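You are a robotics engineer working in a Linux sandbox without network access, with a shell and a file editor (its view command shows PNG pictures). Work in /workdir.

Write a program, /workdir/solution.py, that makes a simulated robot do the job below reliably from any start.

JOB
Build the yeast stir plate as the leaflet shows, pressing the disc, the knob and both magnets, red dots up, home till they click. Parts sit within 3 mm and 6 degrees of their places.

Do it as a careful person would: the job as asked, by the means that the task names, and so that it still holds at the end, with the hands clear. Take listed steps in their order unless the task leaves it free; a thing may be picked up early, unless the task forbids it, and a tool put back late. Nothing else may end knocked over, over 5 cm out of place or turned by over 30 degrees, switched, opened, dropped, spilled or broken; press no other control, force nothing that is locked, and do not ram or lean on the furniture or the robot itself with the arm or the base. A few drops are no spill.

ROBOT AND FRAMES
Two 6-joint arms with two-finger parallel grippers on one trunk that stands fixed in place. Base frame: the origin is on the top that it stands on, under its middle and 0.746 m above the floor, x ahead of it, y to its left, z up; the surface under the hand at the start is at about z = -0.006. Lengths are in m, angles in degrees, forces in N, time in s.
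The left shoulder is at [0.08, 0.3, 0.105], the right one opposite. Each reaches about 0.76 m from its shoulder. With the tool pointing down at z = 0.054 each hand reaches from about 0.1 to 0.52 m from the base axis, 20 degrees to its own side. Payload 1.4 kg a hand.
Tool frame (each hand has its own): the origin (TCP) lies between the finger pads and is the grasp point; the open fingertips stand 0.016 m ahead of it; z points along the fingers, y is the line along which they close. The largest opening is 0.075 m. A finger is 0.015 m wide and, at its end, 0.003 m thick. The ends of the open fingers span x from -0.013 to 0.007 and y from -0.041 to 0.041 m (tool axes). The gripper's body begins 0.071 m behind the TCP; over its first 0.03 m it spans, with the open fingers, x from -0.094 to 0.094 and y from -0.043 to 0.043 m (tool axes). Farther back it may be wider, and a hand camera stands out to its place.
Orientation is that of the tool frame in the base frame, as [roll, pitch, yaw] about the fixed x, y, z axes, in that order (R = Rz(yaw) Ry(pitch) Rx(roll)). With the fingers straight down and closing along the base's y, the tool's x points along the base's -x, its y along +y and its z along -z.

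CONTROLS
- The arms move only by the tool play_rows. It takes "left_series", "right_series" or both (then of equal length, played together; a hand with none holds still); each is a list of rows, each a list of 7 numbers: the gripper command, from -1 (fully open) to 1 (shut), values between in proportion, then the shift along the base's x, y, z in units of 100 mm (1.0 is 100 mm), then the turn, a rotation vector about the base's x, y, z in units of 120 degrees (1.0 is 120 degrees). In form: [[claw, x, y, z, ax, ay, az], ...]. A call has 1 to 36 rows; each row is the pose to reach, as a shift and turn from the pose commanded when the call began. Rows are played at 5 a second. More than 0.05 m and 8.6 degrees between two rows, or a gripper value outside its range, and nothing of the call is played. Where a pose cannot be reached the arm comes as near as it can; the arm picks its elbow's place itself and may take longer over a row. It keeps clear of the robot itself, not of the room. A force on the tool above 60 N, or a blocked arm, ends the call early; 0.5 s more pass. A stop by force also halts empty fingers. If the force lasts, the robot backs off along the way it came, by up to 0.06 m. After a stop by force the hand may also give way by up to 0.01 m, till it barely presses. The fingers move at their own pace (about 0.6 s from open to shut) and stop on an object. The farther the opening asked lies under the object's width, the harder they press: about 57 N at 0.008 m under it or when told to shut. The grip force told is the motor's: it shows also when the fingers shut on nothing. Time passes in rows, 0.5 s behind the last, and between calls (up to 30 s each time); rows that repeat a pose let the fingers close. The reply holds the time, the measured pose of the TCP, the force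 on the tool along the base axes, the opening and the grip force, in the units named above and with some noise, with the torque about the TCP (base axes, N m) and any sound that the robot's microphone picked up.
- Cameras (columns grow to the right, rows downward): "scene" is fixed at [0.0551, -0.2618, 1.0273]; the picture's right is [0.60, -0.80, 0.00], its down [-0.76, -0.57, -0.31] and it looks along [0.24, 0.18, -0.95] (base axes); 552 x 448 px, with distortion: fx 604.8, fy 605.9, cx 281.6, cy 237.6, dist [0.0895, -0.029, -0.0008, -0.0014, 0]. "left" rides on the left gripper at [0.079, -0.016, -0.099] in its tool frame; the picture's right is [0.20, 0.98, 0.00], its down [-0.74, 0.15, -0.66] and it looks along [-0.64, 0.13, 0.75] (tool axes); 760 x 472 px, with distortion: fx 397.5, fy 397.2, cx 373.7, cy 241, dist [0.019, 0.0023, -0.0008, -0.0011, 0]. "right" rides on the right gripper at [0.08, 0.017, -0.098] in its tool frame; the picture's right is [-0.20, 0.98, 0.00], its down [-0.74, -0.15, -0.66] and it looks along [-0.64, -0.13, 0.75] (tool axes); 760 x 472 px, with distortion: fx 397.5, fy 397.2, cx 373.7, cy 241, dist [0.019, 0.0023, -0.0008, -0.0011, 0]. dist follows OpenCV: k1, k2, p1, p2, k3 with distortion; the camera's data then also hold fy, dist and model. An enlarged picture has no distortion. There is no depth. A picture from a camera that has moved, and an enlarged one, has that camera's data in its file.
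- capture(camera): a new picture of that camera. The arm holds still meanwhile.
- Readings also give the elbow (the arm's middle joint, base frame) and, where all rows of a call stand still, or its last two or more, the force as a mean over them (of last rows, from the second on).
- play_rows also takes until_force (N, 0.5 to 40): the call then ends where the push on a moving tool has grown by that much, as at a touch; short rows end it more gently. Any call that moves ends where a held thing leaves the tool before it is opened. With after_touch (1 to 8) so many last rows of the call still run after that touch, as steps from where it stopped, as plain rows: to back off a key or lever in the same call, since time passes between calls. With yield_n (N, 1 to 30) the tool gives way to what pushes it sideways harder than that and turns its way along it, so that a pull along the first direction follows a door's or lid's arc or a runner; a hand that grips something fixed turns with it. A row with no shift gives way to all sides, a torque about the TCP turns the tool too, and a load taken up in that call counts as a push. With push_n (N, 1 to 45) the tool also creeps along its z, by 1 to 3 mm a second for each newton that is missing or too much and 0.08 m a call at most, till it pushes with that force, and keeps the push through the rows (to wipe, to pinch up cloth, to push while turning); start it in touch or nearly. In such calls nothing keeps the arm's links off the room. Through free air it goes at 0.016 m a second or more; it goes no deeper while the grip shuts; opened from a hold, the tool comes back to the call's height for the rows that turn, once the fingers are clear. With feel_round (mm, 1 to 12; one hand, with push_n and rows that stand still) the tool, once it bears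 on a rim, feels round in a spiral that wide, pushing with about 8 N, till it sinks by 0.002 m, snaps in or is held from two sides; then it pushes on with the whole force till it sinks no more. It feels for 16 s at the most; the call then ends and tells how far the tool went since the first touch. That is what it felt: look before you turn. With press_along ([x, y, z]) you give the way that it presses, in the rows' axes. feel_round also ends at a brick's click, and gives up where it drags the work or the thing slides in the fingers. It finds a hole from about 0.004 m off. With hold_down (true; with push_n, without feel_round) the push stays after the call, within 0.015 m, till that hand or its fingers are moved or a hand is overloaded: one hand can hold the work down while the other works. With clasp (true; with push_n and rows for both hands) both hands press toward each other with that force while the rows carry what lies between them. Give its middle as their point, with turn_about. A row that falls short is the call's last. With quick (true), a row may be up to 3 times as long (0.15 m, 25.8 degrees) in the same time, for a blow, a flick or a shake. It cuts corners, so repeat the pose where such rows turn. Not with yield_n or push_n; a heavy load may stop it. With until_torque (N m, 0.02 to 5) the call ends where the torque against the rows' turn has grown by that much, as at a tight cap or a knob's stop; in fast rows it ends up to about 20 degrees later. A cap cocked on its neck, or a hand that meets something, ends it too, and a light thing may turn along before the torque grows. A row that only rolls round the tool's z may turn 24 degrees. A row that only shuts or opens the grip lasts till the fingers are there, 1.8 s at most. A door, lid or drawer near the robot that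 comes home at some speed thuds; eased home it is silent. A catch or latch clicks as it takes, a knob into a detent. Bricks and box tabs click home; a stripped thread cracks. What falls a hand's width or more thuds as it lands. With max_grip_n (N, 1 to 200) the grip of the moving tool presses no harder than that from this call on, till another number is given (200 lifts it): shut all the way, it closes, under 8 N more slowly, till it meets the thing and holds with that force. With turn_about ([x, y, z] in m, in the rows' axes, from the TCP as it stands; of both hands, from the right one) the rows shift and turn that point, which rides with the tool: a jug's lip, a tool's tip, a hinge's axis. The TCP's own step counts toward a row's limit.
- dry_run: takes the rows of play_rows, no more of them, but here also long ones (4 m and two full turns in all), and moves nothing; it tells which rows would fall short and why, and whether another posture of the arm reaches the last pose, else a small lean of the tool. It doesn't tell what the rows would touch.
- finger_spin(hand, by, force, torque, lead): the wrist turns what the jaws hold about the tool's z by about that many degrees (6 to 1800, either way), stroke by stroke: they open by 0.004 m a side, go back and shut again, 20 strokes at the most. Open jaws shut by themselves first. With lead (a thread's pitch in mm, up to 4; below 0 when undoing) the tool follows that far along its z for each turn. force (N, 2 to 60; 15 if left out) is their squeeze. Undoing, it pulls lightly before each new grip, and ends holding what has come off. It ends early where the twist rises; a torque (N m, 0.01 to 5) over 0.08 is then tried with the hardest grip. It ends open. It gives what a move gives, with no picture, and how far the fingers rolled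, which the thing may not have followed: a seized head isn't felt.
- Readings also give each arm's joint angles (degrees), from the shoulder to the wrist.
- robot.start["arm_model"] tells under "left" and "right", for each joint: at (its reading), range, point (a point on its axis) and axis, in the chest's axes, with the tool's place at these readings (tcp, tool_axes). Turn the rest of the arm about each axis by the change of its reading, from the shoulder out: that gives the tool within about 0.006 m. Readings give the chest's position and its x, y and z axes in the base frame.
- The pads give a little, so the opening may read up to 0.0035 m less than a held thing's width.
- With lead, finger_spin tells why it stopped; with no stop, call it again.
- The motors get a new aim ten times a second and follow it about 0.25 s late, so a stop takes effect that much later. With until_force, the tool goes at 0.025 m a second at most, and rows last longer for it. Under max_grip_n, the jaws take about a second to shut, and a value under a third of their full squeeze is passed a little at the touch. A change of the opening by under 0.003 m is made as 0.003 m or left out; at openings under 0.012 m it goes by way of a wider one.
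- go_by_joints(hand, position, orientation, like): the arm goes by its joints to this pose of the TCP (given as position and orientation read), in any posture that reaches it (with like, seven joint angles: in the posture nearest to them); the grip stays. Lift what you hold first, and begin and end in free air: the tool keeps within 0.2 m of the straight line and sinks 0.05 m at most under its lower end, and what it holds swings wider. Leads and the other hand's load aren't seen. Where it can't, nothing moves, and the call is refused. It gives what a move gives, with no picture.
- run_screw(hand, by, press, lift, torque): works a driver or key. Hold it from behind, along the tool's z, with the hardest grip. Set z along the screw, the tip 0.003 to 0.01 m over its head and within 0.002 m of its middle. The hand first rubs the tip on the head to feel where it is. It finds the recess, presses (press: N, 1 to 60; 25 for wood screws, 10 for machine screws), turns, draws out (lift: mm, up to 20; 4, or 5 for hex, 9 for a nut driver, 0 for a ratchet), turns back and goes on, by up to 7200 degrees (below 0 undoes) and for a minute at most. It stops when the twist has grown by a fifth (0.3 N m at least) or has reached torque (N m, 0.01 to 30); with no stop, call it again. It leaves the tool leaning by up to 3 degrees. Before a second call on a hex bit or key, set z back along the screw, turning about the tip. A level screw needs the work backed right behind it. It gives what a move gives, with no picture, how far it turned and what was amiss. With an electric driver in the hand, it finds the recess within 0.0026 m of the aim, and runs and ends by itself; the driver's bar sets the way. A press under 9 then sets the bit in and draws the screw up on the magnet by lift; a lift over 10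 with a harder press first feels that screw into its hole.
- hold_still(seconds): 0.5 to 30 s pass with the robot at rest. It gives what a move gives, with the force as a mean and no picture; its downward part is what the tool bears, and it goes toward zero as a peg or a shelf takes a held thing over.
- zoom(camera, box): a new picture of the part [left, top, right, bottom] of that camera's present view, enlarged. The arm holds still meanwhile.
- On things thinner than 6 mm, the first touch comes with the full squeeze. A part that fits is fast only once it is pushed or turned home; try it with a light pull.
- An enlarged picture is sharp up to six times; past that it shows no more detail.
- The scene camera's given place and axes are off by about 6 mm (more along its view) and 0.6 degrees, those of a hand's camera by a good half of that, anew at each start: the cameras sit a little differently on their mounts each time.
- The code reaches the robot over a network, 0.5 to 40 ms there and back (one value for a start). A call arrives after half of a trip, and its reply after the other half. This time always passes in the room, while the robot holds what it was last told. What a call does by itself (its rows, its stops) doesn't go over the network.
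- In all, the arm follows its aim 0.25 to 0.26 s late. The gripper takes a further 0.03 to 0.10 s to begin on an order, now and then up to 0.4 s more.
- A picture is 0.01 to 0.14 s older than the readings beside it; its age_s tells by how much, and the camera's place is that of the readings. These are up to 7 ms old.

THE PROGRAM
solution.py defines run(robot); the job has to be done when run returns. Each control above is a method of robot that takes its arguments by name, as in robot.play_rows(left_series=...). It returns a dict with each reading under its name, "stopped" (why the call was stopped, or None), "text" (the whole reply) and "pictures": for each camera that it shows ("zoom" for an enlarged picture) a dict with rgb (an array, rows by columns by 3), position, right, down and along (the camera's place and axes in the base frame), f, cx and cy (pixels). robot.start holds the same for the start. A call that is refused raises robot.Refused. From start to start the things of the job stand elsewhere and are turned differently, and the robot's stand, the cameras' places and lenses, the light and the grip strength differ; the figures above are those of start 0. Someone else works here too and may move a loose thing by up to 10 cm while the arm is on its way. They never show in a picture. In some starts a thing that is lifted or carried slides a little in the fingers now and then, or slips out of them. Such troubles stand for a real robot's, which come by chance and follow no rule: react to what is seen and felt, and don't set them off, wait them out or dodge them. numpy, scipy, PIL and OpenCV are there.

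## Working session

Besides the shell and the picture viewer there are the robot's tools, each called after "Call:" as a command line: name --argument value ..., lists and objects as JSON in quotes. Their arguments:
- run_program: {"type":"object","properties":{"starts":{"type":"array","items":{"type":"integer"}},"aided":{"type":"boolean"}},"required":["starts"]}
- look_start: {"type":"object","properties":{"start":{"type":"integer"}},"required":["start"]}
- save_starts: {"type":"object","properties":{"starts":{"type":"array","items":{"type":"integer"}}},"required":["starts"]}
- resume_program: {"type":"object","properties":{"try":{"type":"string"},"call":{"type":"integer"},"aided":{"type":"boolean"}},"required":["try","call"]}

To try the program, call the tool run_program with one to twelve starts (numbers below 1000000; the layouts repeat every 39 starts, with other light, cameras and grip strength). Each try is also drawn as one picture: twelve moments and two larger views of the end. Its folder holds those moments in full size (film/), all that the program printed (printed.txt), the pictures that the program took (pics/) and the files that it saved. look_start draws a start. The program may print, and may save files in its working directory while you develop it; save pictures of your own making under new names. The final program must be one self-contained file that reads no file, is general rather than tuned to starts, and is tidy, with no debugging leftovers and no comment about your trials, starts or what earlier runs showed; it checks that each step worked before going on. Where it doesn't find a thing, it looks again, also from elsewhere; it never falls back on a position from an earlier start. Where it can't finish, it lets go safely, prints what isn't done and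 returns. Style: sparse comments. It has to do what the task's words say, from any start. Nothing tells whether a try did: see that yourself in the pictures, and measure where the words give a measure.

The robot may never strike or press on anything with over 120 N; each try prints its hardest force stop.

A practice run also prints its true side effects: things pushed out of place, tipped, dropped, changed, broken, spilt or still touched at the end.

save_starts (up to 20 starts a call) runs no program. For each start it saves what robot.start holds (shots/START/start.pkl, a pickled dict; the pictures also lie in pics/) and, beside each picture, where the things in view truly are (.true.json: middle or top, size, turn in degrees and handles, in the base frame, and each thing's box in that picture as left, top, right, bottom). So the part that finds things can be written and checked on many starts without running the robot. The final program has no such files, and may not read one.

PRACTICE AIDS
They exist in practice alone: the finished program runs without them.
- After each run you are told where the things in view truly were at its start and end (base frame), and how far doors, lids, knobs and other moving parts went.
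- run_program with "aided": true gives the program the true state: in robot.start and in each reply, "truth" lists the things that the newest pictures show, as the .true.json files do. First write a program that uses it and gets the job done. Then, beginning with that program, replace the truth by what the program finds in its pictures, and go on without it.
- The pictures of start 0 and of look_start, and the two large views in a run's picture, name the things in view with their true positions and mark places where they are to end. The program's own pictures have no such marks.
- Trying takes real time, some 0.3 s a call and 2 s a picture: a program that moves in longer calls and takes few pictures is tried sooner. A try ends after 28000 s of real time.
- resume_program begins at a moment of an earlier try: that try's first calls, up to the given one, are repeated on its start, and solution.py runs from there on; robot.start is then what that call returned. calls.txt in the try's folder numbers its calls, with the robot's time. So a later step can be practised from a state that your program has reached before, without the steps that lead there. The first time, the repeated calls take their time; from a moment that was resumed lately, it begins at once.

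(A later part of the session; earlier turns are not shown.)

```bash
cd /workdir && cat src/k_plan.py
```

```text
# ---------------------------------------------------------------- planning

HOVER = 45 * MM

# G is the tool's pose in the thing's frame; wide is the opening on the way down
Grip = namedtuple("Grip", "G width wide cost")
Move = namedtuple("Move", "cost arm grip goal")

# where a part belongs on its parent (mm), how many ways round it fits, and how far above that it starts to enter
Seat = namedtuple("Seat", "parent places ways entry clicks")
SEATS = {"board": Seat("case", [(0, 47.1, 6)], 2, 20, False),
         "fan": Seat("case", [(0, 0, 10)], 4, 23, False),
         "disc": Seat("fan", [(0, 0, 18.6)], 2, 5, True),
         "magnet": Seat("disc", [(-14.5, 0, 6), (14.5, 0, 6)], 1, 6, True),
         "top": Seat("case", [(0, 0, 43.5)], 4, 6.5, False),
         "knob": Seat("case", [(0, -92.1, 31.5)], 1, 10.5, True)}
ROUND = ("magnet", "knob")


def grip_at(point, yaw, tilt, width, slack=9, cost=0.0):
    """The grip whose fingertips reach down to the point (m); angles in degrees, slack in mm a side."""
    pad_height = (5 * np.cos(tilt * DEG) + 6.5 * abs(np.sin(tilt * DEG))) * MM
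    G = pose(np.array(point) + pad_height * EZ, pointing_down(yaw * DEG, tilt * DEG)) @ pose(-PAD)
    return Grip(G, width, min(width + 2 * slack * MM, OPEN), cost + (9 - slack) / 5)


def grips(thing, rest):
    s = thing.world.scale * MM
    tilts = [(tilt, abs(tilt) / 25) for tilt in (0, 12, -12, 24, -24, 35, 44)]
    if rest is LYING:
        back = inv(resized(LYING, thing.world.scale))
        flat = [grip_at((0, 0, 1.5 * MM), yaw, tilt, (12 if yaw % 180 else 15) * s, slack, cost)
                for yaw in range(0, 360, 90) for tilt, cost in tilts for slack in (9, 4)]
        return [grip._replace(G=back @ grip.G) for grip in flat]
    if thing.kind == "case":
        walls = [((-62.2, -15), 90), ((62.2, -15), 90), ((0, -62.2), 0), ((0, 62.2), 0)]
        return [grip_at(np.array([*place, 34]) * s, yaw + flip, tilt, 3.7 * s, 9, cost + (place[1] > 0))
                for place, yaw in walls for flip in (0, 180) for tilt, cost in tilts]
    tip, width, step = {"board": (27, 1.6, 180), "fan": (5, 60, 90), "disc": (3, 48, 15), "magnet": (8.5, 12, 15),
                        "top": (11.5, 57.8, 15), "knob": (5, 27.4, 15)}[thing.kind]
    return [grip_at((0, 0, tip * s), yaw, tilt, width * s, 9, cost)
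            for yaw in range(0, 360, step) for tilt, cost in tilts]


def raising_grips(magnet):
    """Slanted grips on a lying magnet, from the side of its dot."""
    s, back = magnet.world.scale * MM, inv(resized(LYING, magnet.world.scale))
    flat = [grip_at((0, -along * s, 1.5 * MM), yaw, tilt, 12 * s, slack, cost) for slack in (9, 4)
            for yaw, tilt, along, cost in ((90, 44, 3, 0), (-90, -29, 1.5, 0.5))]
    return [grip._replace(G=back @ grip.G) for grip in flat]


def salvaging_grips(thing):
    """Grips from all sides, for a thing that lies anyhow."""
    usual, s = grips(thing, UPRIGHT), thing.world.scale * MM
    if thing.kind in ("case", "top", "board"):
        return usual
    width = usual[0].width
    height, offsets, step = {"fan": (10, (0, -12, 12, -22, 22), 90), "disc": (7, (0,), 15),
                             "knob": (10, (0,), 15), "magnet": (5, (0,), 30)}[thing.kind]
    return [Grip(spin(yaw * DEG) @ pose(np.array([offset, 0, height]) * s, pointing_down(0, tilt * DEG)) @ pose(-PAD),
                 width, min(width + 2 * slack * MM, OPEN), abs(offset) / 40 + (9 - slack) / 5)
            for yaw in range(0, 360, step) for tilt in range(-180, 180, 10) for offset in offsets for slack in (9, 3)]


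def presses(part):
    """Shut fingers set on top of a part."""
    top = part.shape.corners[:, 2].max() * part.world.scale
    return [grip_at((0, 0, top), yaw, tilt, 0, 0, abs(tilt) / 10)
            for yaw in range(0, 360, 15) for tilt in (0, 10, -10, 20)]


def fingertip_at(hand, point, slope, roll):
    """Tool pose that sets the shut fingertips on the point, with the fingers sloping away from the arm's foot."""
    R = pointing_down(0, slope * DEG) @ rot(EZ * roll * DEG)
    tips = box_corners(-6, 7, -2.5, 2.5, 16.4, 16.4) * MM @ R.T
    tip = tips[tips[:, 2] < tips[:, 2].min() + MM].mean(0)
    outward, from_wrist = point - ARM_BASE[hand], R @ WRIST_TO_TCP + tip
    return flat_pose(*point, np.arctan2(*outward[1::-1]) - np.arctan2(*from_wrist[1::-1])) @ pose(-tip, R)


def squared(held, grip):
    """A pose in the tool's frame, as the pads centre and align it."""
    shift, turn = gap(pose(PAD), held @ grip.G @ pose(PAD))
    return pose(PAD + shift * [1, 0, 1], rot(turn * EY)) @ pose(-PAD) @ inv(grip.G)


def above(T, height):
    """The tool's pose raised within the plane of its pads."""
    return shifted(T, height * unit(EZ - T[2, 1] * T[:3, 1]))


def effort(arm, T, opening, obstacles, hover=HOVER):
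    """How awkward it is to come straight down to this tool pose; infinite where it can't be done."""
    joints, margin = [], 1.0
    for height in (0, hover):
        q = solve_joints(arm.hand, shifted(T, height * EZ))
        if joint_margin(q) < -5 * DEG:
            return np.inf
        joints.append(q)
        motors = arm.motor_angles(q)
        margin = min(margin, joint_margin(motors))
        from_pole = np.linalg.norm(link_balls(arm.hand, motors)[:, :2], axis=1).min()
        if from_pole < 0.11 or any(norm((motors - q) * [2, 1, 1, 1, 1, 0.5]) < 20 * DEG for q in arm.barred):
            return np.inf
    gripper = moved_balls(T, hand_balls(arm.hand, opening))
    from_foot, from_berth = cdist([ARM_BASE[arm.other.hand][:2], arm.other.berth[:2]], gripper[:, :2]).min(1)
    apart = min(from_foot, from_berth + 0.04)
    if margin < 2 * DEG or from_foot < 0.12 or (gripper[:, 2] - gripper[:, 3]).min() < arm.world.table:
        return np.inf
    room = ROOMY
    for t in (0, 0.25, 1):
        room = min(room, arm.room(joints[0] + t * (joints[1] - joints[0]), opening, obstacles))
        if room < 0:
            return np.inf
    cramped = ramp(room, 8 * MM, 0) + ramp(apart, 0.25, 0.12) + ramp(apply(T, -WRIST_TO_TCP)[0], 0.17, 0.12)
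    return float(ramp(margin, 14 * DEG, 0) + 1.5 * cramped)


def cheapest(moves, extra):
    """The move with the least cost once the extra cost is added, or None."""
    best = None
    for move in sorted(moves, key=lambda m: m.cost):
        if best and move.cost >= best.cost - 0.05:
            break
        cost = move.cost + extra(move)
        if cost < (best.cost if best else np.inf):
            best = move._replace(cost=cost)
    return best


def feasible(moves, extra):
    priced = (move._replace(cost=move.cost + extra(move)) for move in moves)
    return [move for move in priced if np.isfinite(move.cost)]


class Planner:
    """Chooses arm, grip and, where no grip serves both ends of a move, a stop on the table."""

    def __init__(self, bench):
        self.bench, self.world = bench, bench.world
        self.random, self.jitter = np.random.default_rng(0), 0.0
        self.footing = []

    def moves(self, some_grips, goal=None):
        return [Move(grip.cost + self.jitter * self.random.random(), arm, grip, goal)
                for arm in self.bench.arms for grip in some_grips]

    def taking(self, thing, T=None):
        """The cost of taking the thing at that pose, for each move."""
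        T, obstacles = thing.T if T is None else T, self.bench.obstacles(without=[thing])
        return lambda move, at=T: effort(move.arm, at @ move.grip.G, move.grip.wide, obstacles)

    def starts(self, thing, some_grips):
        if thing.holder:
            return [Move(0, thing.holder, thing.holder.grip, None)]
        return feasible(self.moves(some_grips), self.taking(thing))

    def parent(self, part):
        return getattr(self.bench, SEATS[part.kind].parent)

    def seats(self, part):
        """The free poses at which the part belongs, in its parent's frame."""
        seat, parent = SEATS[part.kind], self.parent(part)
        taken = [other.offset[:3, 3] for other in self.bench.things if other.carrier is parent and other is not part]
        square_up = -yaw_of(parent.offset) if part.kind == "disc" else 0
        return [pose(np.array(place) * MM) @ spin(square_up + 2 * np.pi * k / seat.ways)
                for place in seat.places for k in range(seat.ways)
                if all(norm(np.array(place) * MM - other) > 8 * MM for other in taken)]

    def seating(self, part, some_grips, case_pose=None):
        """The moves that can end with the part in its seat, with the case where it is or at another pose."""
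        bench, scale = self.bench, self.world.scale
        base, obstacles = self.parent(part).T, bench.obstacles(without=[part])
        if case_pose is not None:
            base, body = case_pose @ inv(bench.case.T) @ base, bench.body(bench.case)
            obstacles = bench.obstacles(without=[part] + [t for t in bench.things if t.root is bench.case])
            solids = moved_solids(case_pose, body.solids, scale)
            obstacles.append(Obstacle(apply(case_pose, body.corners * scale), MM, solids))
        hover = (SEATS[part.kind].entry + 25) * MM
        moves = [move for seat in self.seats(part) for move in self.moves(some_grips, seat)]
        if part is bench.top:  # it hides all of the case but a console beside the fingers
            moves = [move._replace(cost=move.cost + 4 * abs((move.goal @ move.grip.G)[0, 1])) for move in moves]
        return feasible(moves, lambda move: effort(
            move.arm, base @ resized(move.goal, scale) @ move.grip.G, move.grip.width + 2 * MM, obstacles, hover))

    def direct(self, part):
        """The best move that takes the part from where it is to its seat, and all that can end there."""
        endings = self.seating(part, grips(part, UPRIGHT))
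        endings = [move for move in endings if abs(move.grip.G[2, 0]) < 0.5 or part.kind == "board"] or endings
        if part.kind in ROUND:
            best = {}
            for move in sorted(endings, key=lambda m: -m.cost):
                best[move.arm, round(move.grip.G[2, 0], 2)] = move
            endings = [move._replace(grip=move.grip._replace(G=spin(a) @ move.grip.G), goal=move.goal @ spin(-a))
                       for move in best.values() for a in np.radians(np.arange(0, 360, 15))]
        return part.rest is UPRIGHT and cheapest(endings, self.taking(part)), endings

    def going_on(self, part):
        """The best way to its seat for a part that is already held."""
        grip = part.holder.grip._replace(G=inv(part.offset))
        turns = np.radians(np.arange(0, 360, 15 if part.kind in ROUND else 360))
        endings = [move._replace(goal=move.goal @ spin(a)) for a in turns
                   for move in self.seating(part, [grip._replace(G=spin(a) @ grip.G)]) if move.arm is part.holder]
        return min(endings, key=lambda move: move.cost, default=None)

    def stops(self, thing, rest, turns):
        """Free poses on the table for the thing, the nearest and roomiest first."""
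        bench, here = self.bench, thing.middle()
        self.footing += [other.middle()[:2] for other in bench.things if other.on_table and other.kind != "magnet"]
        before_leaflet = apply(bench.leaflet.T, box_corners(-0.38, 0.38, -0.38, 0, 0, 0))
        edges = hull_planes(np.vstack([self.footing, before_leaflet[:, :2]]))
        places = table_grid(0.02, 0)[5:30, 10:-10, :2].reshape(-1, 2) + self.random.random(2) * 0.02
        places = places[(places @ edges[:, :2].T + edges[:, 2]).max(1) < 0.02]
        own = [thing] + [other for other, _ in bench.riders(thing)]
        obstacles = [Obstacle(o.corners, o.margin) for o in bench.obstacles(without=own)]
        radius = np.ptp(thing.shape.corners[:, :2], axis=0).min() / 2
        rooms = np.array([clearance(obstacles, np.array([[x, y, self.world.table + 5 * MM, radius]]), 0.07)
                          for x, y in places])
        costs = 3 * np.linalg.norm(places - here[:2], axis=1) + ramp(rooms, 0.07, 0)
        now = yaw_of(thing.T @ inv(thing.rest))
        order = sorted((cost + 0.3 * abs(wrap(turn)), *place, now + turn)
                       for cost, place, room in zip(costs, places, rooms) if room > 12 * MM for turn in turns)
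        balls = thing.balls(np.eye(4))
        for cost, x, y, yaw in order:
            T = self.world.resting(x, y, yaw, rest)
            yield cost, T, lambda at=T: clearance(obstacles, moved_balls(at, balls)) > 10 * MM

    def transfer(self, thing, some_grips, arms, sequel, rest=None, step=30):
        """The best move to a stop on the table within reach of one of the arms; sequel prices what follows there."""
        taking, starts = self.taking(thing), self.starts(thing, some_grips)
        if not starts:
            return None
        found, began, turns = [], time.process_time(), np.radians(np.arange(0, 360, step))
        for cost, T, free in self.stops(thing, thing.rest if rest is None else rest, turns):
            spans = {arm: norm((T[:3, 3] - ARM_BASE[arm.hand])[:2]) for arm in self.bench.arms}
            if not any(0.17 < spans[arm] < 0.44 for arm in arms) or not any(spans[move.arm] < 0.6 for move in starts):
                continue
            move = free() and cheapest(starts, lambda m: taking(m, T))
            cost += move.cost + sequel(T) if move else np.inf
            if np.isfinite(cost):
                found.append(move._replace(cost=cost, goal=T))
            if len(found) >= 25 or time.process_time() - began > (5 if found else 40):
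                break
        dbg("transfer", thing.kind, len(starts), len(found), time.process_time() - began)  #D
        return min(found, key=lambda m: m.cost, default=None)

    def price(self, moves, extra):
        best = cheapest(moves, extra)
        return best.cost if best else np.inf

    def handing_over(self, part, endings):
        taking = self.taking(part)
        return self.transfer(part, grips(part, part.rest), {move.arm for move in endings},
                             lambda T: self.price(endings, lambda move: taking(move, T)))

    def setting_down(self, thing):
        if thing.astray:
            return self.righting(thing)
        return self.transfer(thing, [], [thing.holder], lambda T: 0)

    def righting(self, thing):
        """The move that sets a fallen thing on the table as nearly upright as the wrist allows."""
        from_above = [grip for grip in salvaging_grips(thing) if (thing.T @ grip.G)[2, 2] < -0.55]
        starts, obstacles, options = self.starts(thing, from_above), self.bench.obstacles(without=[thing]), []

        def closing_in(move):
            T, (_, width, wide, _) = thing.T @ move.grip.G, move.grip
            stages = ((HOVER, wide), (18 * MM, wide), (9 * MM, wide), (0, (width + wide) / 2), (0, width))
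            return abs(T[2, 1]) + max(effort(move.arm, above(T, height), opening, obstacles, 0)
                                      for height, opening in stages)

        for move in starts if thing.holder else feasible(starts, closing_in):
            G = move.grip.G
            tilt = np.arctan2(-G[2, 0], -G[2, 2])
            for k, limits in enumerate(((-24, 35), (-32, 45), (-40, 55))):
                turned = spin(tilt - np.clip(tilt, *np.radians(limits)), G[:3, 1])
                lean = np.arccos(min(turned[2, 2], 1)) / DEG
                rest = pose(-apply(turned, thing.shape.corners)[:, 2].min() * EZ) @ turned
                options.append((move.cost + k + lean / 12, move.grip, rest))
        options.sort(key=lambda option: option[0])
        dbg("righting", len(options), [(round(c, 1), round(r[2, 2], 2)) for c, g, r in options[:6]])  #D
        moves = (self.transfer(thing, [grip], self.bench.arms, lambda T: 0, rest) for _, grip, rest in options[:8])
        return next(filter(None, moves), None)

    def pressing(self, part):
        return cheapest(self.moves(presses(part)), self.taking(part))

    def dragging(self, part):
        """The stroke of the fingertips that slides a part toward easy reach; its goal is the shift."""
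        T, here, moves = part.T, part.middle(), []
        obstacles = self.bench.obstacles(without=[part])
        middle = np.append(here[:2], self.world.table + min(1.4 * (here[2] - self.world.table), 13 * MM))

        def awkward(point):
            return 30 * min(max(abs(norm((point - base)[:2]) - 0.33) - 0.1, 0) for base in ARM_BASE.values())

        for heading in np.radians(np.arange(0, 360, 15)):
            way, room, strokes = rot(EZ * heading) @ EX, ROOMY, []
            for length in np.arange(1, 7) * 0.02:
                room = clearance(obstacles, part.balls(shifted(T, length * way)), room)
                if room > 5 * MM and length > 0.03 and awkward(here + length * way) <= max(awkward(here) - 0.5, 0):
                    strokes.append((awkward(here + length * way) + ramp(room, ROOMY, 0) + 3 * length, length))
            rim = 25 * MM * self.world.scale if part.kind == "top" else ((part.corners() - here) @ way).min()
            for (cost, length), arm, slope, roll, inset in itertools.product(
                    sorted(strokes)[:2], [arm for arm in self.bench.arms if norm(here - ARM_BASE[arm.hand]) < 0.85],
                    (0, 20, 35, 44, *range(50, 76, 3)), (0, -20, 20, -35, 35, -50, 50, -65, 65, -90, 90), (0, 20)):
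                touch = middle + (rim + (inset - 5 - 10 * np.cos(slope * DEG) ** 2) * MM) * way
                extra = (slope + 0.15 * abs(roll)) / 25 + inset / 7 + 0.3 * self.jitter * self.random.random()
                moves.append(Move(cost + extra, arm, (touch, slope, roll), length * way))

        def stroke(move):
            start = fingertip_at(move.arm.hand, *move.grip)
            beyond = shifted(start, 10 * MM * unit(here - ARM_BASE[move.arm.hand]))
            cost = effort(move.arm, start, 0, obstacles, 25 * MM) + 3 * (solve_joints(move.arm.hand, beyond) is None)
            return cost + (effort(move.arm, shifted(start, move.goal), 0, obstacles) if np.isfinite(cost) else 0)

        move = cheapest(moves, lambda move: stroke(move) / 4)
        dbg("dragging", len(moves), move and move.grip)  #D
        return move and move._replace(grip=Grip(inv(T) @ fingertip_at(move.arm.hand, *move.grip), 0, 0, 0))

    def raising(self, magnet, endings):
        """The move that leaves a lying magnet nearly upright, or else one to where that can be done."""
        lean = 17 * DEG
        leaning = pose(EZ * 5.2 * MM * np.sin(lean)) @ spin(lean, EX)
        taking, slanted = self.taking(magnet), raising_grips(magnet)

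        def afterwards(T):
            standing = pose([*T[:2, 3], self.world.table])
            return min(self.price(endings, lambda move: taking(move, standing)), 3)

        for arms in ({move.arm for move in endings}, self.bench.arms):
            move = self.transfer(magnet, slanted, arms, afterwards, leaning)
            if move:
                return move, UPRIGHT
        options = self.moves(slanted)
        return self.transfer(magnet, grips(magnet, LYING), self.bench.arms,
                             lambda T: self.price(options, lambda move: taking(move, T))), LYING

    def case_cost(self, T):
        """How awkward the case is to work in at this pose."""
        spans = np.array([np.linalg.norm(apply(T, [(0, 0, 0), (0, -0.092, 0)])[:, :2] - base[:2], axis=1)
                          for base in ARM_BASE.values()])
        strain = np.maximum(ramp(spans, np.array([0.41, 0.45]), np.array([0.47, 0.53])), ramp(spans, 0.19, 0.15)).max(1)
        return float(4 * strain.min() + 0.7 * strain.max())

    def shifting_case(self, part):
        """The move that brings the case to where this part can be put in."""
        case, takes = self.bench.case, self.starts(part, grips(part, part.rest))

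        def afterwards(T):
            if part.kind != "board":
                return self.case_cost(T)
            endings = self.seating(part, [move.grip for move in takes], T)
            return self.case_cost(T) + min((end.cost + take.cost for end in endings for take in takes
                                            if end.arm is take.arm and end.grip is take.grip), default=np.inf)

        return self.transfer(case, grips(case, UPRIGHT), self.bench.arms, afterwards, step=20)
```

```bash
cd /workdir && cat src/l_look.py
```

```text
# ----------------------------------------------------------- looking round

class Lookout:
    """Moves the arms so that the cameras see what is needed."""

    def __init__(self, bench):
        self.bench, self.world = bench, bench.world

    def orient(self):
        """Finds the leaflet, which tells where the wall is and what white looks like."""
        bench, pictures = self.bench, self.bench.robot.start["pictures"]
        bench.learn_leaflet(bench.view("scene", pictures["scene"]))
        for arm in bench.arms:
            bench.learn_mount(arm, bench.view(arm.hand, pictures[arm.hand]))
        first_views = [bench.view(hand, pictures[hand]) for hand in HANDS]
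        for fold, inward in ((TUCKED, 0), (DRAWN_IN, 30), (PEEKING, 5), (PEEKING, -25), (DRAWN_IN, -40)):
            for arm, side in zip(bench.arms, (-1, 1)):
                arm.slide(chain(arm.hand, [arm.joints[0] + side * inward * DEG, *fold[1:]])[0], 35 * MM)
            for source in bench.lenses:
                if source == "scene" or bench.leaflet_score < LEAFLET_SURE:
                    bench.learn_leaflet(bench.overview(source))
            if bench.leaflet_score > LEAFLET_SURE:
                break
        if not bench.leaflet:
            raise Setback("the leaflet is not to be found")
        for view in first_views:
            bench.learn_colours(view)

    def take_stock(self):
        bench = self.bench
        self.clear_view()
        view = bench.mosaic()
        bench.learn_stand(view)
        bench.learn_leaflet(bench.overview("scene"))
        bench.register(view)
        bench.learn_leaflet(bench.overview("scene"))

    def survey(self):
        self.clear_view()
        self.bench.register(self.bench.mosaic())

    def clear_view(self):
        for arm in sorted(self.bench.arms, key=lambda arm: -arm.stretch):
            arm.park()

    def vantage(self, arms, point, distance, cost):
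        """The best move that has a camera look at the point; cost prices the direction of view."""
        obstacles, moves = self.bench.obstacles(), []
        for arm, yaw, tilt in itertools.product(arms, range(0, 360, 15), (-15, 0, 15, 30)):
            mount, R = self.world.mount(arm.hand), pointing_down(yaw * DEG, tilt * DEG)
            ray = R @ mount[:3, :3] @ unit([0, -0.27, 1])
            for span in distance * np.array([1, 1.3, 1.7]):
                T = pose(point - span * ray - R @ mount[:3, 3], R)
                if T[2, 3] > self.world.table + 75 * MM:
                    moves.append(Move(cost(ray) + span / distance, arm, None, T))
        return cheapest(moves, lambda move: effort(move.arm, move.goal, OPEN, obstacles, 0) + 3 * float(
            move.arm.room(solve_joints(move.arm.hand, move.goal, stretch=True), OPEN, obstacles) < 15 * MM))

    def go(self, move):
        if move:
            move.arm.travel(move.goal, OPEN)
        return move

    def look_from(self, arm, point, distance, side, slope):
        """Aims a camera at the point, so many degrees aside from the arm's own bearing and off the vertical."""
        outward = rot(EZ * side * DEG) @ unit((point - ARM_BASE[arm.hand]) * [1, 1, 0])
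        wanted = np.sin(slope * DEG) * outward - np.cos(slope * DEG) * EZ
        return self.go(self.vantage([arm], point, distance, lambda ray: 5 * angle_between(ray, wanted)))

    def calibrate(self, arm):
        """Looks at the larger things from several sides, which shows the errors of the arm's joints."""
        bench, base = self.bench, ARM_BASE[arm.hand]
        for k, (side, slope) in enumerate(((0, 25), (-70, 30), (70, 20), (15, 50))):
            marks = [thing.middle() for thing in (bench.case, bench.top, bench.fan, bench.block) if not thing.missing]
            marks.sort(key=lambda point: abs(norm(point - base) - 0.35))
            point = marks[k % len(marks[:2])] if marks else np.array([0.35, base[1] / 2, 0])
            if self.look_from(arm, point, 0.3, side, slope):
                bench.register(bench.overview(arm.hand))
        arm.set_opening(25 * MM)
        bench.learn_mount(arm, bench.close_up(arm, apply(arm.T, finger_shape(arm.width).corners)))

    def seek_fallen(self, thing, place):
        """Looks from three sides at a place where the thing may lie anyhow."""
        point = np.append(place[:2], self.world.table + 32 * MM)
        arm = min(self.bench.arms, key=lambda arm: abs(norm(point - ARM_BASE[arm.hand]) - 0.35) + bool(arm.load))
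        size = np.ptp(thing.shape.corners, axis=0).max()
        views = [self.bench.close_up(arm, point[None], 45 * MM + size / 2)
                 for side, slope in ((0, 12), (-90, 25), (90, 25))
                 if self.look_from(arm, point, 0.2 + size / 2, side + 20 * thing.setbacks, slope)]
        if len(views) > 1:
            self.bench.discover_fallen(views, thing, point)

    def glance(self, arm, inward, tilt):
        q = np.radians([-inward if arm.hand == "left" else inward, -9, 14, 85 - tilt, 0, 0])
        arm.other.park()
        if not arm.load and arm.room(q, OPEN, self.bench.obstacles(arm)) > 5 * MM:
            arm.travel(chain(arm.hand, q)[0], OPEN)
            self.bench.register(self.bench.overview(arm.hand))

    def peer(self, point):
        free = [arm for arm in self.bench.arms if not arm.load]
        move = self.go(self.vantage(free, point, 0.28, lambda ray: 3 * ray[2]))
        if move:
            self.bench.register(self.bench.overview(move.arm.hand))

    def find(self, thing):
        """Searches in one way after another till the thing is found."""
        thing = thing.root
        last_seen = [thing.middle()] if thing.on_table else []
        searches = [self.survey] + [partial(self.glance, arm, *way) for arm in self.bench.arms
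                                    for way in ((-20, 20), (15, 25), (50, 25), (60, 0), (20, -5), (-25, -5))]
        searches += [partial(self.peer, base * [1, 1, 0] + 0.16 * rot(EZ * bearing * DEG) @ EX)
                     for base in ARM_BASE.values() for bearing in (-60, 0, 60)]
        if thing.kind != "magnet":
            searches += [partial(self.seek_fallen, thing, place) for place in thing.hunches + last_seen]
            if thing.lost_at is not None:
                searches.insert(0, partial(self.seek_fallen, thing, thing.lost_at))
        for search in searches:
            if thing.missing:
                search()
        if thing.missing:
            self.bench.no_magnets.clear()
            raise Setback(f"the {thing.kind} is not to be found")

    def check(self, arm, thing):
        """The pose of a thing of the table as this arm's camera shows it from where it is."""
        bench = self.bench
        for border in (15 * MM, 40 * MM):
            corners = apply(thing.T, bench.body(thing).corners * self.world.scale)
            T = bench.confirm(bench.close_up(arm, corners, border), thing)
            if T is not None:
                return T
        doubtful = thing.kind == "magnet" and not thing.end_seen
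        if doubtful:
            bench.no_magnets.append(thing.middle())
        thing.missing = True
        bench.register(bench.overview(arm.hand))
        raise (Setback if thing.missing and not doubtful else Replan)(f"the {thing.kind} is not where it was")

    def face(self, thing, normal):
        """Looks at one side of a thing."""
        point = thing.middle()
        screens = [hull_planes(other.corners(), 5 * MM) for other in self.bench.others(thing.root)]
        move = self.go(self.vantage(self.bench.arms, point, 0.2, lambda ray: 4 * max(ray @ normal, -0.65)
                                    + 9 * hidden(screens, point[None] - 0.01 * ray, point - 0.2 * ray)[0]))
        if not move:
            raise Setback(f"no camera gets a look at the {thing.kind}")
        self.check(move.arm, thing.root)
        return move.arm

    def find_dot(self, magnet):
        """Makes sure by one of its ends that this is a magnet, and which way it lies."""
        place, end = magnet.middle(), magnet.T[:3, 2]
        for normal in (end, -end):
            self.face(magnet, normal if abs(end[2]) < 0.5 else magnet.T[:3, 2] + EZ)
            if magnet.end_seen or magnet.rest is HEADLONG:
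                return
        self.bench.no_magnets.append(place)
        magnet.lose()
        raise Replan("no red dot is to be seen")
```

```bash
cd /workdir && sed -n 55,165p src/j_bench.py
```

```text
    @property
    def on_table(self):
        return self.root.spot is not None

    @property
    def astray(self):
        return self.rest is not UPRIGHT and self.rest is not LYING

    def stand(self, T, rest=UPRIGHT, shift=50, turn=30):
        flat = T @ inv(resized(rest, self.world.scale))
        self.spot, self.rest = self.world.new_spot(*flat[:2, 3], yaw_of(flat), shift, turn), rest
        self.carrier, self.missing = None, False
        self.lost_at = self.middle() if self.astray else None

    def ride(self, carrier, offset):
        self.spot, self.carrier, self.offset, self.missing = None, carrier, offset, False
        self.rest = self.rest if self.holder else UPRIGHT

    def lose(self):
        self.lost_at = self.middle()
        self.spot, self.carrier, self.missing, self.clicked = None, None, True, False

    def corners(self, T=None):
        return apply(self.T if T is None else T, self.shape.corners * self.world.scale)

    def middle(self):
        return apply(self.T, (self.shape.corners.max(0) + self.shape.corners.min(0)) * self.world.scale / 2)

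    def balls(self, T=None):
        """Balls along its edges, in its carrier's frame or at the given pose."""
        edges = self.shape.samples[::1 + len(self.shape.samples) // 300, :3]
        points = np.vstack([edges, self.shape.corners[ConvexHull(self.shape.corners).vertices]]) * self.world.scale
        return np.column_stack([apply(self.offset if T is None else T, points), np.full(len(points), MM)])


class Bench:
    """The robot, its cameras, and what they have shown of the table."""

    def __init__(self, robot):
        self.robot, self.reply, self.clicks = robot, robot.start, 0
        self.world = World(robot.start)
        self.arms = [Arm(self, hand) for hand in HANDS]
        self.things = [Thing(self.world, kind) for kind in (*SHAPES, "magnet")]
        self.case, self.top, self.fan, self.block, self.board, self.disc, self.knob, *self.magnets = self.things
        self.board.ride(self.block, IN_BLOCK)
        self.no_magnets, self.leaflet, self.leaflet_score = [], None, LEAFLET_LIKELY
        self.stand = Fixture(self.world, self.world.view("scene", robot.start["pictures"]["scene"]), UPRIGHT)
        self.lenses = {source: View(robot.start["pictures"][source]) for source in ("scene", *HANDS)}
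        self.palettes = {source: Palette() for source in ("zoom", *self.lenses)}

    def take(self, reply):
        self.reply = {**self.reply, **reply}
        heard = "".join(re.findall("heard.*", reply["text"]))
        self.clicks += len(re.findall("click|snap", heard)) - heard.count("pop")
        dbg_reply(reply)  #D
        return reply

    def riders(self, thing):
        """The things that sit on this one, with their poses in its frame."""
        direct = [(other, other.offset) for other in self.things if other.carrier is thing]
        return direct + [(upper, T @ offset) for other, T in direct for upper, offset in self.riders(other)]

    def body(self, thing, unchecked=True):
        return thing.shape.joined([(other.shape, T) for other, T in self.riders(thing) if unchecked or other.fitted])

    def obstacles(self, arm=None, without=()):
        """What stands in the way: exactly, or roughly and with more margin for an arm that travels."""
        rough = arm is not None
        found = stand_obstacles(self.stand.T)
        found += [Obstacle(self.leaflet.corners(), (30 if rough else 12) * MM), Obstacle(self.leaflet.wall(), 15 * MM)]
        for thing in self.things:
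            if thing.on_table and thing not in without:
                solids = None if rough else moved_solids(thing.T, thing.shape.solids, self.world.scale)
                found.append(Obstacle(thing.corners(), 4 * MM if rough else MM, solids))
        if rough:
            found.append(Obstacle(box_corners(-2, 2, -2, 2, -1, self.world.table), 20 * MM))
            found += [Obstacle(hull, 20 * MM) for hull in arm_hulls(arm.other.hand, arm.other.joints, arm.other.width)]
        return found

    # pictures

    def view(self, source, picture, enlarged=False):
        """A picture with the hulls of the robot and a mask of the pixels that they leave free."""
        view = self.world.view(source, picture)
        view.palette = self.palettes["zoom" if enlarged else source]
        view.hulls = mast_hulls(view.T[:3, 3]) if source == "scene" else []
        for arm in self.arms:
            own = arm.hand == source
            view.hulls += hand_hulls(arm.T, arm.width) if own else arm_hulls(arm.hand, arm.joints, arm.width)
        view.mask = open_mask(view, view.hulls)
        view.robot = [hull_planes(hull, 0.5 * MM) for hull in view.hulls]
        return view

    def cues(self, view):
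        view.cues = view.cues or view.palette.cues(view)
        return view.cues

    def cue(self, view, colour):
        return lambda uv: self.cues(view)(uv)[colour]

    def overview(self, source):
        return self.view(source, self.take(self.robot.capture(camera=source))["pictures"][source])

    def close_up(self, arm, points, border=6 * MM):
        lens = self.lenses[arm.hand]
        lens.T = arm.T @ self.world.mount(arm.hand)
        uv = lens.project((points[:, None] + box_corners(-1, 1, -1, 1, 0, 0)[::2] * border).reshape(-1, 3))
        uv = np.clip(uv, 0, lens.size)
        half = lens.size / 2 * np.clip((np.ptp(uv, axis=0) / lens.size).max(), 1 / 5, 0.95)
        middle = np.clip((uv.min(0) + uv.max(0)) / 2, half, lens.size - half)
```

```bash
cd /workdir && cat src/m_handle.py src/n_job.py
```

```text
# ---------------------------------------------------------------- handling

def search_pads(view, shape, T, scale, axes, blockers):
    """The best fit of a held shape that may have slid and swung far within the plane of the pads."""
    poses = [pose(T[:3, 3], rot(swing * DEG * axes[:, 1]) @ T[:3, :3]) for swing in range(-24, 25, 4)]
    shifts = level_shifts(13 * MM, MM, (0, -1.5 * MM, 1.5 * MM))[:, [0, 2, 1]] @ axes.T
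    stiffness = leeway(np.array([2, 0.7, 6]), np.array([1, 10, 3]), axes=axes)
    fits = [fit_shape([view], shape, start, scale, stiffness, blockers, (1.5, 1, 0.6), T)
            for start in search_shape(view, shape, poses, scale, shifts, MM, blockers, 8)]
    return max(fits, key=lambda fit: fit.score * fit.count, default=Fit(T, scale))


class Handler:
    """Takes things, sets them down and puts them in, guided by the hand's camera."""

    def __init__(self, bench, plan, lookout):
        self.bench, self.world, self.plan, self.lookout = bench, bench.world, plan, lookout

    def level(self, thing, T):
        """The pose of a thing of the table with the place and heading of T."""
        flat = T @ inv(resized(thing.rest, self.world.scale))
        return flat_pose(*flat[:3, 3], yaw_of(flat)) @ resized(thing.rest, self.world.scale)

    def pick(self, thing, move):
        arm, grip, root, rest = move.arm, move.grip, thing.root, thing.rest
        planned = target = thing.T @ grip.G
        arm.travel(above(target, HOVER), grip.wide + 12 * MM)
        for height in (18 * MM, 0):
            seen = self.level(root, self.lookout.check(arm, root))
            target = seen @ inv(root.T) @ thing.T @ grip.G
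            shift, turn = gap(planned, target)
            dbg("  pick", thing.kind, shift / MM, turn / DEG)  #D
            if thing.rest is not rest or norm(shift) > 12 * MM or norm(turn) > 20 * DEG:
                raise Replan(f"the {thing.kind} has moved")
            if height:
                arm.set_opening(grip.wide)
            arm.settle(above(target, height), 0.5 * MM + height / 6)
        held, thing.lost_at = inv(arm.T) @ target @ inv(grip.G), thing.middle()
        arm.set_opening(0)
        dbg("  width", arm.width / MM, grip.width / MM, gap(arm.T, target)[0] / MM)  #D
        if not arm.grips(grip.width):
            arm.set_opening(grip.wide)
            raise Setback(f"the {thing.kind} is not in the fingers")
        thing.ride(arm, squared(held, grip))
        arm.load, arm.grip, arm.misses = thing, grip, 0
        self.watch_load(arm, lifted=False)
        arm.rise(20 * MM, 5 * MM)
        arm.rise(HOVER - 20 * MM)
        arm.check_load()

    def watch_load(self, arm, view=None, lifted=True):
        """Measures how the held thing sits in the fingers. Once lifted, it can only have slid down or swung."""
        thing, tool, scale = arm.load, arm.T, self.world.scale
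        view = view or self.bench.close_up(arm, thing.corners())
        about_pad = inv(tool @ pose(PAD)) @ thing.T
        shape = Shape(1).joined([(self.bench.body(thing), pose(about_pad[:3, :3].T @ about_pad[:3, 3] / scale))])
        guess = pose(apply(tool, PAD), thing.T[:3, :3])
        axes = np.column_stack([np.cross(tool[:3, 1], EZ), tool[:3, 1], EZ])
        square = tool @ squared(thing.offset, arm.grip) @ inv(thing.T) @ guess
        shifts, turns, steps = ([0.4, 0.4, 1], [0.7, 2.5, 2], (0 * EZ, -2.5 * EZ, -5 * EZ)) if lifted \
            else ([1.5, 0.7, 1], [0.7, 1, 2], (0 * EY, EY, -EY))
        stiffness, blockers = leeway(np.array(shifts), np.array(turns), axes=axes), self.bench.blockers(view, thing)
        fits = [(fit_shape([view], shape, shifted(square, axes @ step * MM), scale, stiffness, blockers, reaches),
                 -0.1 * (step[2] < 0)) for step in steps for reaches in ((2.5, 1.2, 0.6), (1, 0.6))]
        fits.append((fit_shape([view], shape, guess, scale, 16 * stiffness, blockers, (1.2, 0.6)), 0.02 * lifted))
        fit = max(fits, key=lambda pair: pair[0].score + pair[1])[0]
        dbg_held(view, thing, shape, fit, guess, axes, blockers)  #D
        if fit.score < 0.65 and thing.kind != "magnet":
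            slid = search_pads(view, shape, square, scale, axes, blockers)
            dbg_held(view, thing, shape, slid, guess, axes, blockers)  #D
            fit = slid if slid.score > max(fit.score + 0.15, 0.65) else fit
        if fit.score > 0.5:
            thing.offset = inv(tool) @ fit.T @ inv(guess) @ thing.T

    def release(self, arm):
        """Opens the fingers as far as there is room, and draws them off."""
        obstacles, arm.load = self.bench.obstacles(without=[arm.load]), None
        openings = np.minimum(arm.grip.width + np.array([18, 14, 10, 6]) * MM, OPEN)
        opening = next((wide for wide in openings if arm.room(arm.joints, wide, obstacles) > 0), openings[-1])
        arm.relax(2 * MM)
        for _ in range(2):
            if arm.width < opening - 2 * MM:
                arm.set_opening(opening)
        before = arm.T  #D
        arm.rise(15 * MM, 6 * MM)
        dbg("  released", (opening - arm.grip.width) / MM, (arm.width - opening) / MM, gap(before, arm.T)[0] @ before[:3, :3] / MM)  #D
        arm.rise(HOVER - 15 * MM)

    def let_go(self, arm):
        """Sets what is held on a free place, or else on whatever is under it, by touch alone."""
        thing, move = arm.load, self.plan.setting_down(arm.load)
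        if move:
            with suppress(Setback):
                arm.travel(shifted(move.goal @ inv(thing.offset), 30 * MM * EZ))
        depth = thing.corners()[:, 2].min() - self.world.table + 8 * MM
        if self.lower(arm, shifted(arm.T, -depth * EZ), 4 * MM) < 0:
            raise Setback(f"there is nothing to set the {thing.kind} on")
        thing.lose()
        self.release(arm)

    def put_down(self, arm, T, rest):
        thing = arm.load
        arm.travel(shifted(T @ inv(thing.offset), 30 * MM * EZ))
        self.watch_load(arm)
        target = T @ inv(thing.offset)
        arm.settle(shifted(target, 6 * MM * EZ), 2 * MM)
        self.lower(arm, shifted(target, -3 * MM * EZ), 4 * MM)
        arm.check_load()
        thing.stand(thing.T, rest, 3, 5)
        thing.lost_at = thing.middle()
        self.release(arm)
        self.lookout.check(arm, thing)

    def drag(self, thing, move):
        arm = move.arm
        arm.travel(shifted(thing.T @ move.grip.G, 25 * MM * EZ), OPEN)
        planned, seen = thing.T, self.level(thing, self.lookout.check(arm, thing))
        if norm(gap(planned, seen)[0]) > 20 * MM:
            raise Replan(f"the {thing.kind} has moved")
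        target = shifted(planned @ move.grip.G, gap(planned, seen)[0])
        arm.set_opening(0)
        arm.settle(shifted(target, 10 * MM * EZ), 1.5 * MM)
        self.lower(arm, target, 4 * MM, mouth=-np.inf)
        start = arm.T
        shift, turn = gap(arm.read, shifted(arm.aim, -4 * MM * arm.stretch ** 2 * EZ))
        aims = [arm.aim_for(T) for T in [start] * 2 + stepped(start, shifted(start, move.goal), 4 * MM, DEG)]
        for first in range(0, len(aims), 3):
            shift[2] += 0.7 * max(target[2, 3] - arm.T[2, 3], 0)
            if arm.play([pose(aim[:3, 3] + shift, rot(turn) @ aim[:3, :3]) for aim in aims[first:first + 3]]):
                break
            dbg("    drag", gap(target, arm.T)[0] / MM, shift / MM, arm.force)  #D
        dbg("  dragged", gap(start, arm.T)[0] / MM, arm.force)  #D
        thing.stand(shifted(seen, gap(start, arm.T)[0]), thing.rest, 8, 15)
        arm.relax()
        arm.rise(HOVER)
        arm.set_opening(OPEN)
        self.lookout.check(arm, thing)

    def line_up(self, arm, base, base_pose, seat, height):
        """Brings the held part that high over its seat on the base; returns the base's pose as seen from there."""
        bench, part = self.bench, arm.load
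        for _ in range(4):
            arm.settle(shifted(base_pose @ seat @ inv(part.offset), height * EZ), 0.45 * MM)
            arm.check_load()
            view = bench.close_up(arm, np.vstack([part.corners(), part.corners(base_pose @ seat)]),
                                  (60 if part.kind == "top" else 20) * MM)
            self.watch_load(arm, view)
            blockers = bench.blockers(view, base)
            fit = fit_shape([view], bench.body(base), base_pose, self.world.scale,
                            leeway(np.array([1, 1, 0.5]), 0.3), blockers, (3, 1.5, 0.7))
            dbg_fit(bench, view, base, fit, blockers, gap(base_pose @ seat, fit.T @ seat)[0] / MM)  #D
            if fit.score > 0.55:
                base_pose = fit.T
            elif fit.score < 0.4 and not arm.misses:
                raise Setback(f"the {base.kind} is not clearly seen")
            shift, turn = gap(part.T, base_pose @ seat)
            dbg("  line", shift / MM, turn / DEG)  #D
            dbg_truth(bench, part.kind, False)  #D
            if norm(shift[:2]) < 0.7 * MM and norm(turn) < 1.2 * DEG:
                break
        return base_pose

    def lower(self, arm, target, firmly=6 * MM, mouth=np.inf):
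        """Lowers the tool till it bears on something, with most care above the mouth; returns the way left."""
        held_up, target = 0.0, pose(target[:3, 3], arm.T[:3, :3])
        while held_up < firmly * arm.stretch and arm.T[2, 3] > target[2, 3] - 3 * MM * arm.stretch:
            (shift, turn), before = gap(arm.T, target), arm.T[2, 3]
            step, gain = (1.2 * MM, 0.7) if -shift[2] > mouth else (2 * MM, 0.4 * (held_up < 3 * MM))
            arm.nudge(gain * shift * [1, 1, 0] - step * EZ, gain * turn)
            held_up = max(held_up + 0.9 * step - (before - arm.T[2, 3]), 0)
            dbg("    low", gap(target, arm.T)[0] / MM, held_up / MM, arm.force)  #D
        dbg("  lowered", gap(target, arm.T)[0] / MM, arm.force)  #D
        return arm.T[2, 3] - target[2, 3]

    def feel_round(self, arm, target, depth, lightly):
        """Rubs the part round, wider and then harder, till it sinks to that height over its seat."""
        centre, radius = arm.aim, 2 * MM
        for deeper in np.array([0, 0, 0, 0] if lightly else [0, 0, 0, 0, 0, 6, 6]) * MM:
            centre, visited = shifted(centre, -deeper * EZ), []
            for quarter in np.split(np.linspace(0, 2 * np.pi, 16), 4):
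                arm.play([shifted(centre, radius * np.array([np.cos(a), np.sin(a), 0])) for a in quarter])
                visited.append(gap(target, arm.T)[0])
                dbg("    feel", visited[-1] / MM, arm.force)  #D
                if visited[-1][2] < depth:
                    arm.nudge(gap(arm.aim, centre)[0] / 2)
                    return True
            centre = shifted(centre, -np.mean(visited, axis=0) * [1, 1, 0])
            radius += 1.3 * MM * (np.ptp(visited, axis=0)[:2].max() < 4.5 * MM)
        return False

    def press(self, arm, target, force, clicks):
        """Presses straight down, with that force at the most, till there are more clicks."""
        start = arm.T
        for _ in range(round(force / 2)):
            drift = gap(start, arm.T)[0][:2]
            gave_way = arm.T[2, 3] < target[2, 3] - (3 + force / 4) * MM * arm.stretch or norm(drift) > 12 * MM
            if self.bench.clicks > clicks or arm.force[2] > force or gave_way:
                break
            if arm.bear_on(np.append(np.clip(0.2 * arm.force[:2] - 100 * drift, -1, 1), -2.5)):
                break
            dbg("    press", gap(target, arm.T)[0] / MM, arm.force, gap(arm.read, arm.aim)[0] / MM, gap(arm.read, arm.aim)[1] / DEG)  #D

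    def insert(self, arm, parent, goal, entry, force):
        """Sets the held part into its place on the parent and presses it with that force."""
        bench, part, base = self.bench, arm.load, parent.root
        seat, entry = inv(base.T) @ parent.T @ resized(goal, self.world.scale), entry * MM * self.world.scale
        planned = base.T @ seat
        hover = shifted(planned @ inv(part.offset), (entry + 30 * MM) * EZ)
        if part is bench.top:  # held aside at first, it leaves half of the case in sight
            asides = [shifted(hover, side * MM * base.T[:3, 1] - 10 * MM * EZ) for side in (55, -55, 30, -30, 0)]
            hover = min(asides, key=lambda T: effort(arm, T, arm.width, bench.obstacles(), 0) > 2)
        arm.travel(hover)
        self.watch_load(arm)
        base_pose, clicks = self.lookout.check(arm, base), bench.clicks
        if norm(gap(planned, base_pose @ seat)[0]) > 15 * MM or norm(gap(planned, base_pose @ seat)[1]) > 10 * DEG:
            raise Replan(f"the {base.kind} has moved")
        mouth = entry - 3.3 * MM
        inside, swings = min(mouth, 8 * MM), part is bench.board  # pushed hard on one end, it turns in the fingers
        for along in (0, 1.8, -1.8, 3.4, -3.4) if swings else (0, 0, 0):
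            aimed = seat @ pose(along * MM * EX)
            base_pose = self.line_up(arm, base, base_pose, aimed, entry + 3 * MM)
            target = shifted(arm.T, gap(part.T, base_pose @ aimed)[0])
            left = self.lower(arm, target, mouth=mouth)
            if left > inside and bench.clicks == clicks and self.feel_round(arm, target, left - 2 * MM, swings):
                left = self.lower(arm, pose([*arm.T[:2, 3], target[2, 3]]))
            if left < inside or bench.clicks > clicks:
                break
            arm.relax()
        else:
            raise Setback(f"the {part.kind} does not go in")
        self.press(arm, target, force, clicks)
        part.ride(parent, goal)
        self.release(arm)
        part.clicked = bench.clicks > clicks

    def push_home(self, part, move):
        """Presses a part that sits in its seat with the shut fingertips."""
        arm, clicks = move.arm, self.bench.clicks
        arm.travel(shifted(part.T @ move.grip.G, HOVER * EZ), 0)
        target = self.lookout.check(arm, part.root) @ inv(part.root.T) @ part.T @ move.grip.G
        arm.settle(shifted(target, 4 * MM * EZ))
        self.lower(arm, target)
        self.press(arm, target, 48 if SEATS[part.kind].clicks else 12, clicks)
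        arm.relax()
        arm.rise(HOVER)
        part.clicked = self.bench.clicks > clicks

    def inspect(self, arm, part):
        """Measures how far the part stands out of its seat; None if it isn't seen there."""
        bench, scale = self.bench, self.world.scale
        arm.set_opening(max(arm.width, 45 * MM))
        home = self.lookout.check(arm, bench.case) @ inv(bench.case.T) @ part.T
        view = bench.close_up(arm, part.corners(home), 12 * MM)
        blockers = bench.blockers(view, part)
        dbg_dump(part.kind, view, home, scale, blockers)  #D
        play = 3.5 * DEG * (part is bench.board)
        starts = [shifted(home, h * MM * EZ) for h in (0, 4, 8)]
        starts += [home @ spin(lean, EX) for lean in (-play, play) if play]
        fits = [fit_shape([view], part.shape, T, scale, leeway(np.array([0.5, 0.5, 3]), np.array([1, 1, 3])), blockers,
                          (2.5, 1.2, 0.7)) for T in starts]
        fit = max(fits, key=lambda f: f.score + 0.1 * (f is fits[0]))
        shift, turn = gap(home, fit.T)
        dbg("  SEATED", part.kind, shift / MM, turn / DEG, part.clicked)  #D
        dbg_truth(bench, part.kind, False)  #D
        if not bench.convincing(view, part, fit, blockers, 0.1):
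            return None
        if part is bench.fan or part is bench.disc:
            part.offset = part.offset @ flat_pose(*(shift @ home[:3, :3])[:2] / scale, 0, turn[2])
        return max(shift[2], norm(shift[:2])) + max(norm(turn[:2]) - play, 0) * np.ptp(part.shape.corners[:, 0]) / 2


# ------------------------------------------------------------------ the job

class Job:
    def __init__(self, robot):
        self.bench = bench = Bench(robot)
        self.plan, self.lookout = Planner(bench), Lookout(bench)
        self.handler = Handler(bench, self.plan, self.lookout)
        self.steps = [bench.board, bench.fan, bench.disc, *bench.magnets, bench.top, bench.knob]
        self.trouble = None

    def carry(self, thing, move, rest):
        if not move:
            return self.drag(thing)
        dbg("CARRY", thing.kind, move.arm.hand, move.cost, move.goal[:3, 3])  #D
        if not thing.holder:
            self.handler.pick(thing, move)
        if thing is self.bench.board:
            return self.unload(move.arm)
        return self.handler.put_down(move.arm, move.goal, rest)

    def drag(self, thing):
        move = thing in self.steps and not thing.carrier and not thing.astray and self.plan.dragging(thing)
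        if not move:
            if thing.astray and not thing.holder:
                thing.lose()
            raise Setback(f"no grip reaches the {thing.kind}")
        dbg("DRAG", thing.kind, move.arm.hand, move.cost, move.goal)  #D
        self.handler.drag(thing, move)

    def put_in(self, part, move):
        dbg("FIT", part.kind, move.arm.hand, move.cost, -np.arcsin(move.grip.G[2, 0]) / DEG)  #D
        seat = SEATS[part.kind]
        if not part.holder:
            self.handler.pick(part, move)
        self.handler.insert(move.arm, self.plan.parent(part), move.goal, seat.entry, 27 if seat.clicks else 6)
        self.finish(part, move.arm)

    def finish(self, part, arm):
        """Checks a part in its seat, and presses it home if need be."""
        for pressed in range(3):
            proud = self.handler.inspect(arm, part)
            for side in (1, -1):
                if proud is None and not part.clicked:
                    proud = self.handler.inspect(self.lookout.face(part, unit(side * part.T[:3, 1] + EZ / 3)), part)
            if proud is None and not part.clicked:
                part.lose()
                raise Setback(f"the {part.kind} is not in its seat")
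            sight_will_do = pressed == 2 or not SEATS[part.kind].clicks
            part.fitted = part.clicked or sight_will_do and proud < (2.2 + 0.7 * pressed) * MM
            if part.fitted:
                return
            move = pressed < 2 and self.plan.pressing(part)
            if not move:
                raise Setback(f"the {part.kind} does not go home")
            self.handler.push_home(part, move)
            arm = move.arm

    def unload(self, arm):
        bench, thing = self.bench, arm.load
        if thing is bench.board:
            self.lookout.find(bench.block)
            self.handler.insert(arm, bench.block, IN_BLOCK, 11, 0)
        else:
            self.carry(thing, self.plan.setting_down(thing), LYING if thing.rest is LYING else UPRIGHT)

    def advance(self, part):
        """Takes one step toward having the part in its seat."""
        plan, case = self.plan, self.bench.case
        for arm in self.bench.arms:
            if arm.load not in (None, part):
                self.unload(arm)
        self.lookout.find(case)
        if part.carrier is plan.parent(part):
            return self.finish(part, self.lookout.face(part, EZ))
        if part.holder:
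            move = part.rest is UPRIGHT and part.holder.misses < 2 and plan.going_on(part)
            return self.put_in(part, move) if move else self.unload(part.holder)
        self.lookout.find(part)
        if part.kind == "magnet" and not part.end_seen:
            self.lookout.find_dot(part)
        if part.astray:
            return self.carry(part, plan.righting(part), UPRIGHT)
        move, endings = plan.direct(part)
        if not endings or part.kind == "board" and (not move or plan.case_cost(case.T) > 2):
            self.carry(case, plan.shifting_case(part), UPRIGHT)
        elif part.rest is LYING:
            self.carry(part, *plan.raising(part, endings))
        elif move:
            self.put_in(part, move)
        else:
            self.carry(part, plan.handing_over(part, endings), UPRIGHT)

    def recover(self):
        """Eases the arms, and looks where everything is now."""
        for arm in self.bench.arms:
            arm.misses += 1
            with suppress(Setback):
                arm.relax()
            if arm.load and not arm.grips(arm.grip.width):
                thing, arm.load = arm.load, None
                thing.lose()
                with suppress(Setback):
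                    self.lookout.find(thing)
        self.lookout.survey()

    def attempt(self, step, *arguments):
        """Takes a step; False if it met with a setback."""
        try:
            step(*arguments)
        except Replan as change:
            dbg("REPLAN", change)  #D
            self.trouble = change
        except Exception as trouble:
            dbg("SETBACK", trouble if isinstance(trouble, Setback) else "Error " + traceback.format_exc())  #D
            self.trouble = trouble
            with suppress(Exception):
                self.recover()
            return False
        return True

    def next_part(self):
        left = [part for part in self.steps if not part.fitted]
        alike = [part for part in left if part.kind == left[0].kind]
        return min(alike, key=lambda part: part.setbacks // 2, default=None)

    def build(self):
        self.attempt(self.lookout.take_stock)
        for arm in self.bench.arms:
            self.attempt(self.lookout.calibrate, arm)
        while (part := self.next_part()) and part.tries < 30 and part.setbacks < 9:
            self.plan.jitter = 0.15 * max(part.tries - 3, 0) + 0.3 * part.setbacks
            part.tries += 1
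            part.setbacks += not self.attempt(self.advance, part)

    def withdraw(self):
        for arm, way in itertools.product(self.bench.arms, (self.unload, self.unload, self.handler.let_go)):
            if arm.load:
                self.attempt(way, arm)
        self.attempt(self.lookout.survey)
        dbg_truth(self.bench)  #D

    def work(self):
        if self.attempt(self.lookout.orient):
            self.build()
            self.withdraw()
        left = [part.kind for part in self.steps if not part.fitted]
        silent = [part.kind for part in self.steps if SEATS[part.kind].clicks and not part.clicked]
        if left:
            print(f"Not done: {', '.join(left)} still to be put in ({self.trouble}).")
        elif silent:
            print(f"All parts are seen in their seats, but no click was heard from: {', '.join(silent)}.")
        else:
            print("The stir plate is built.")


def run(robot):
    Job(robot).work()
```

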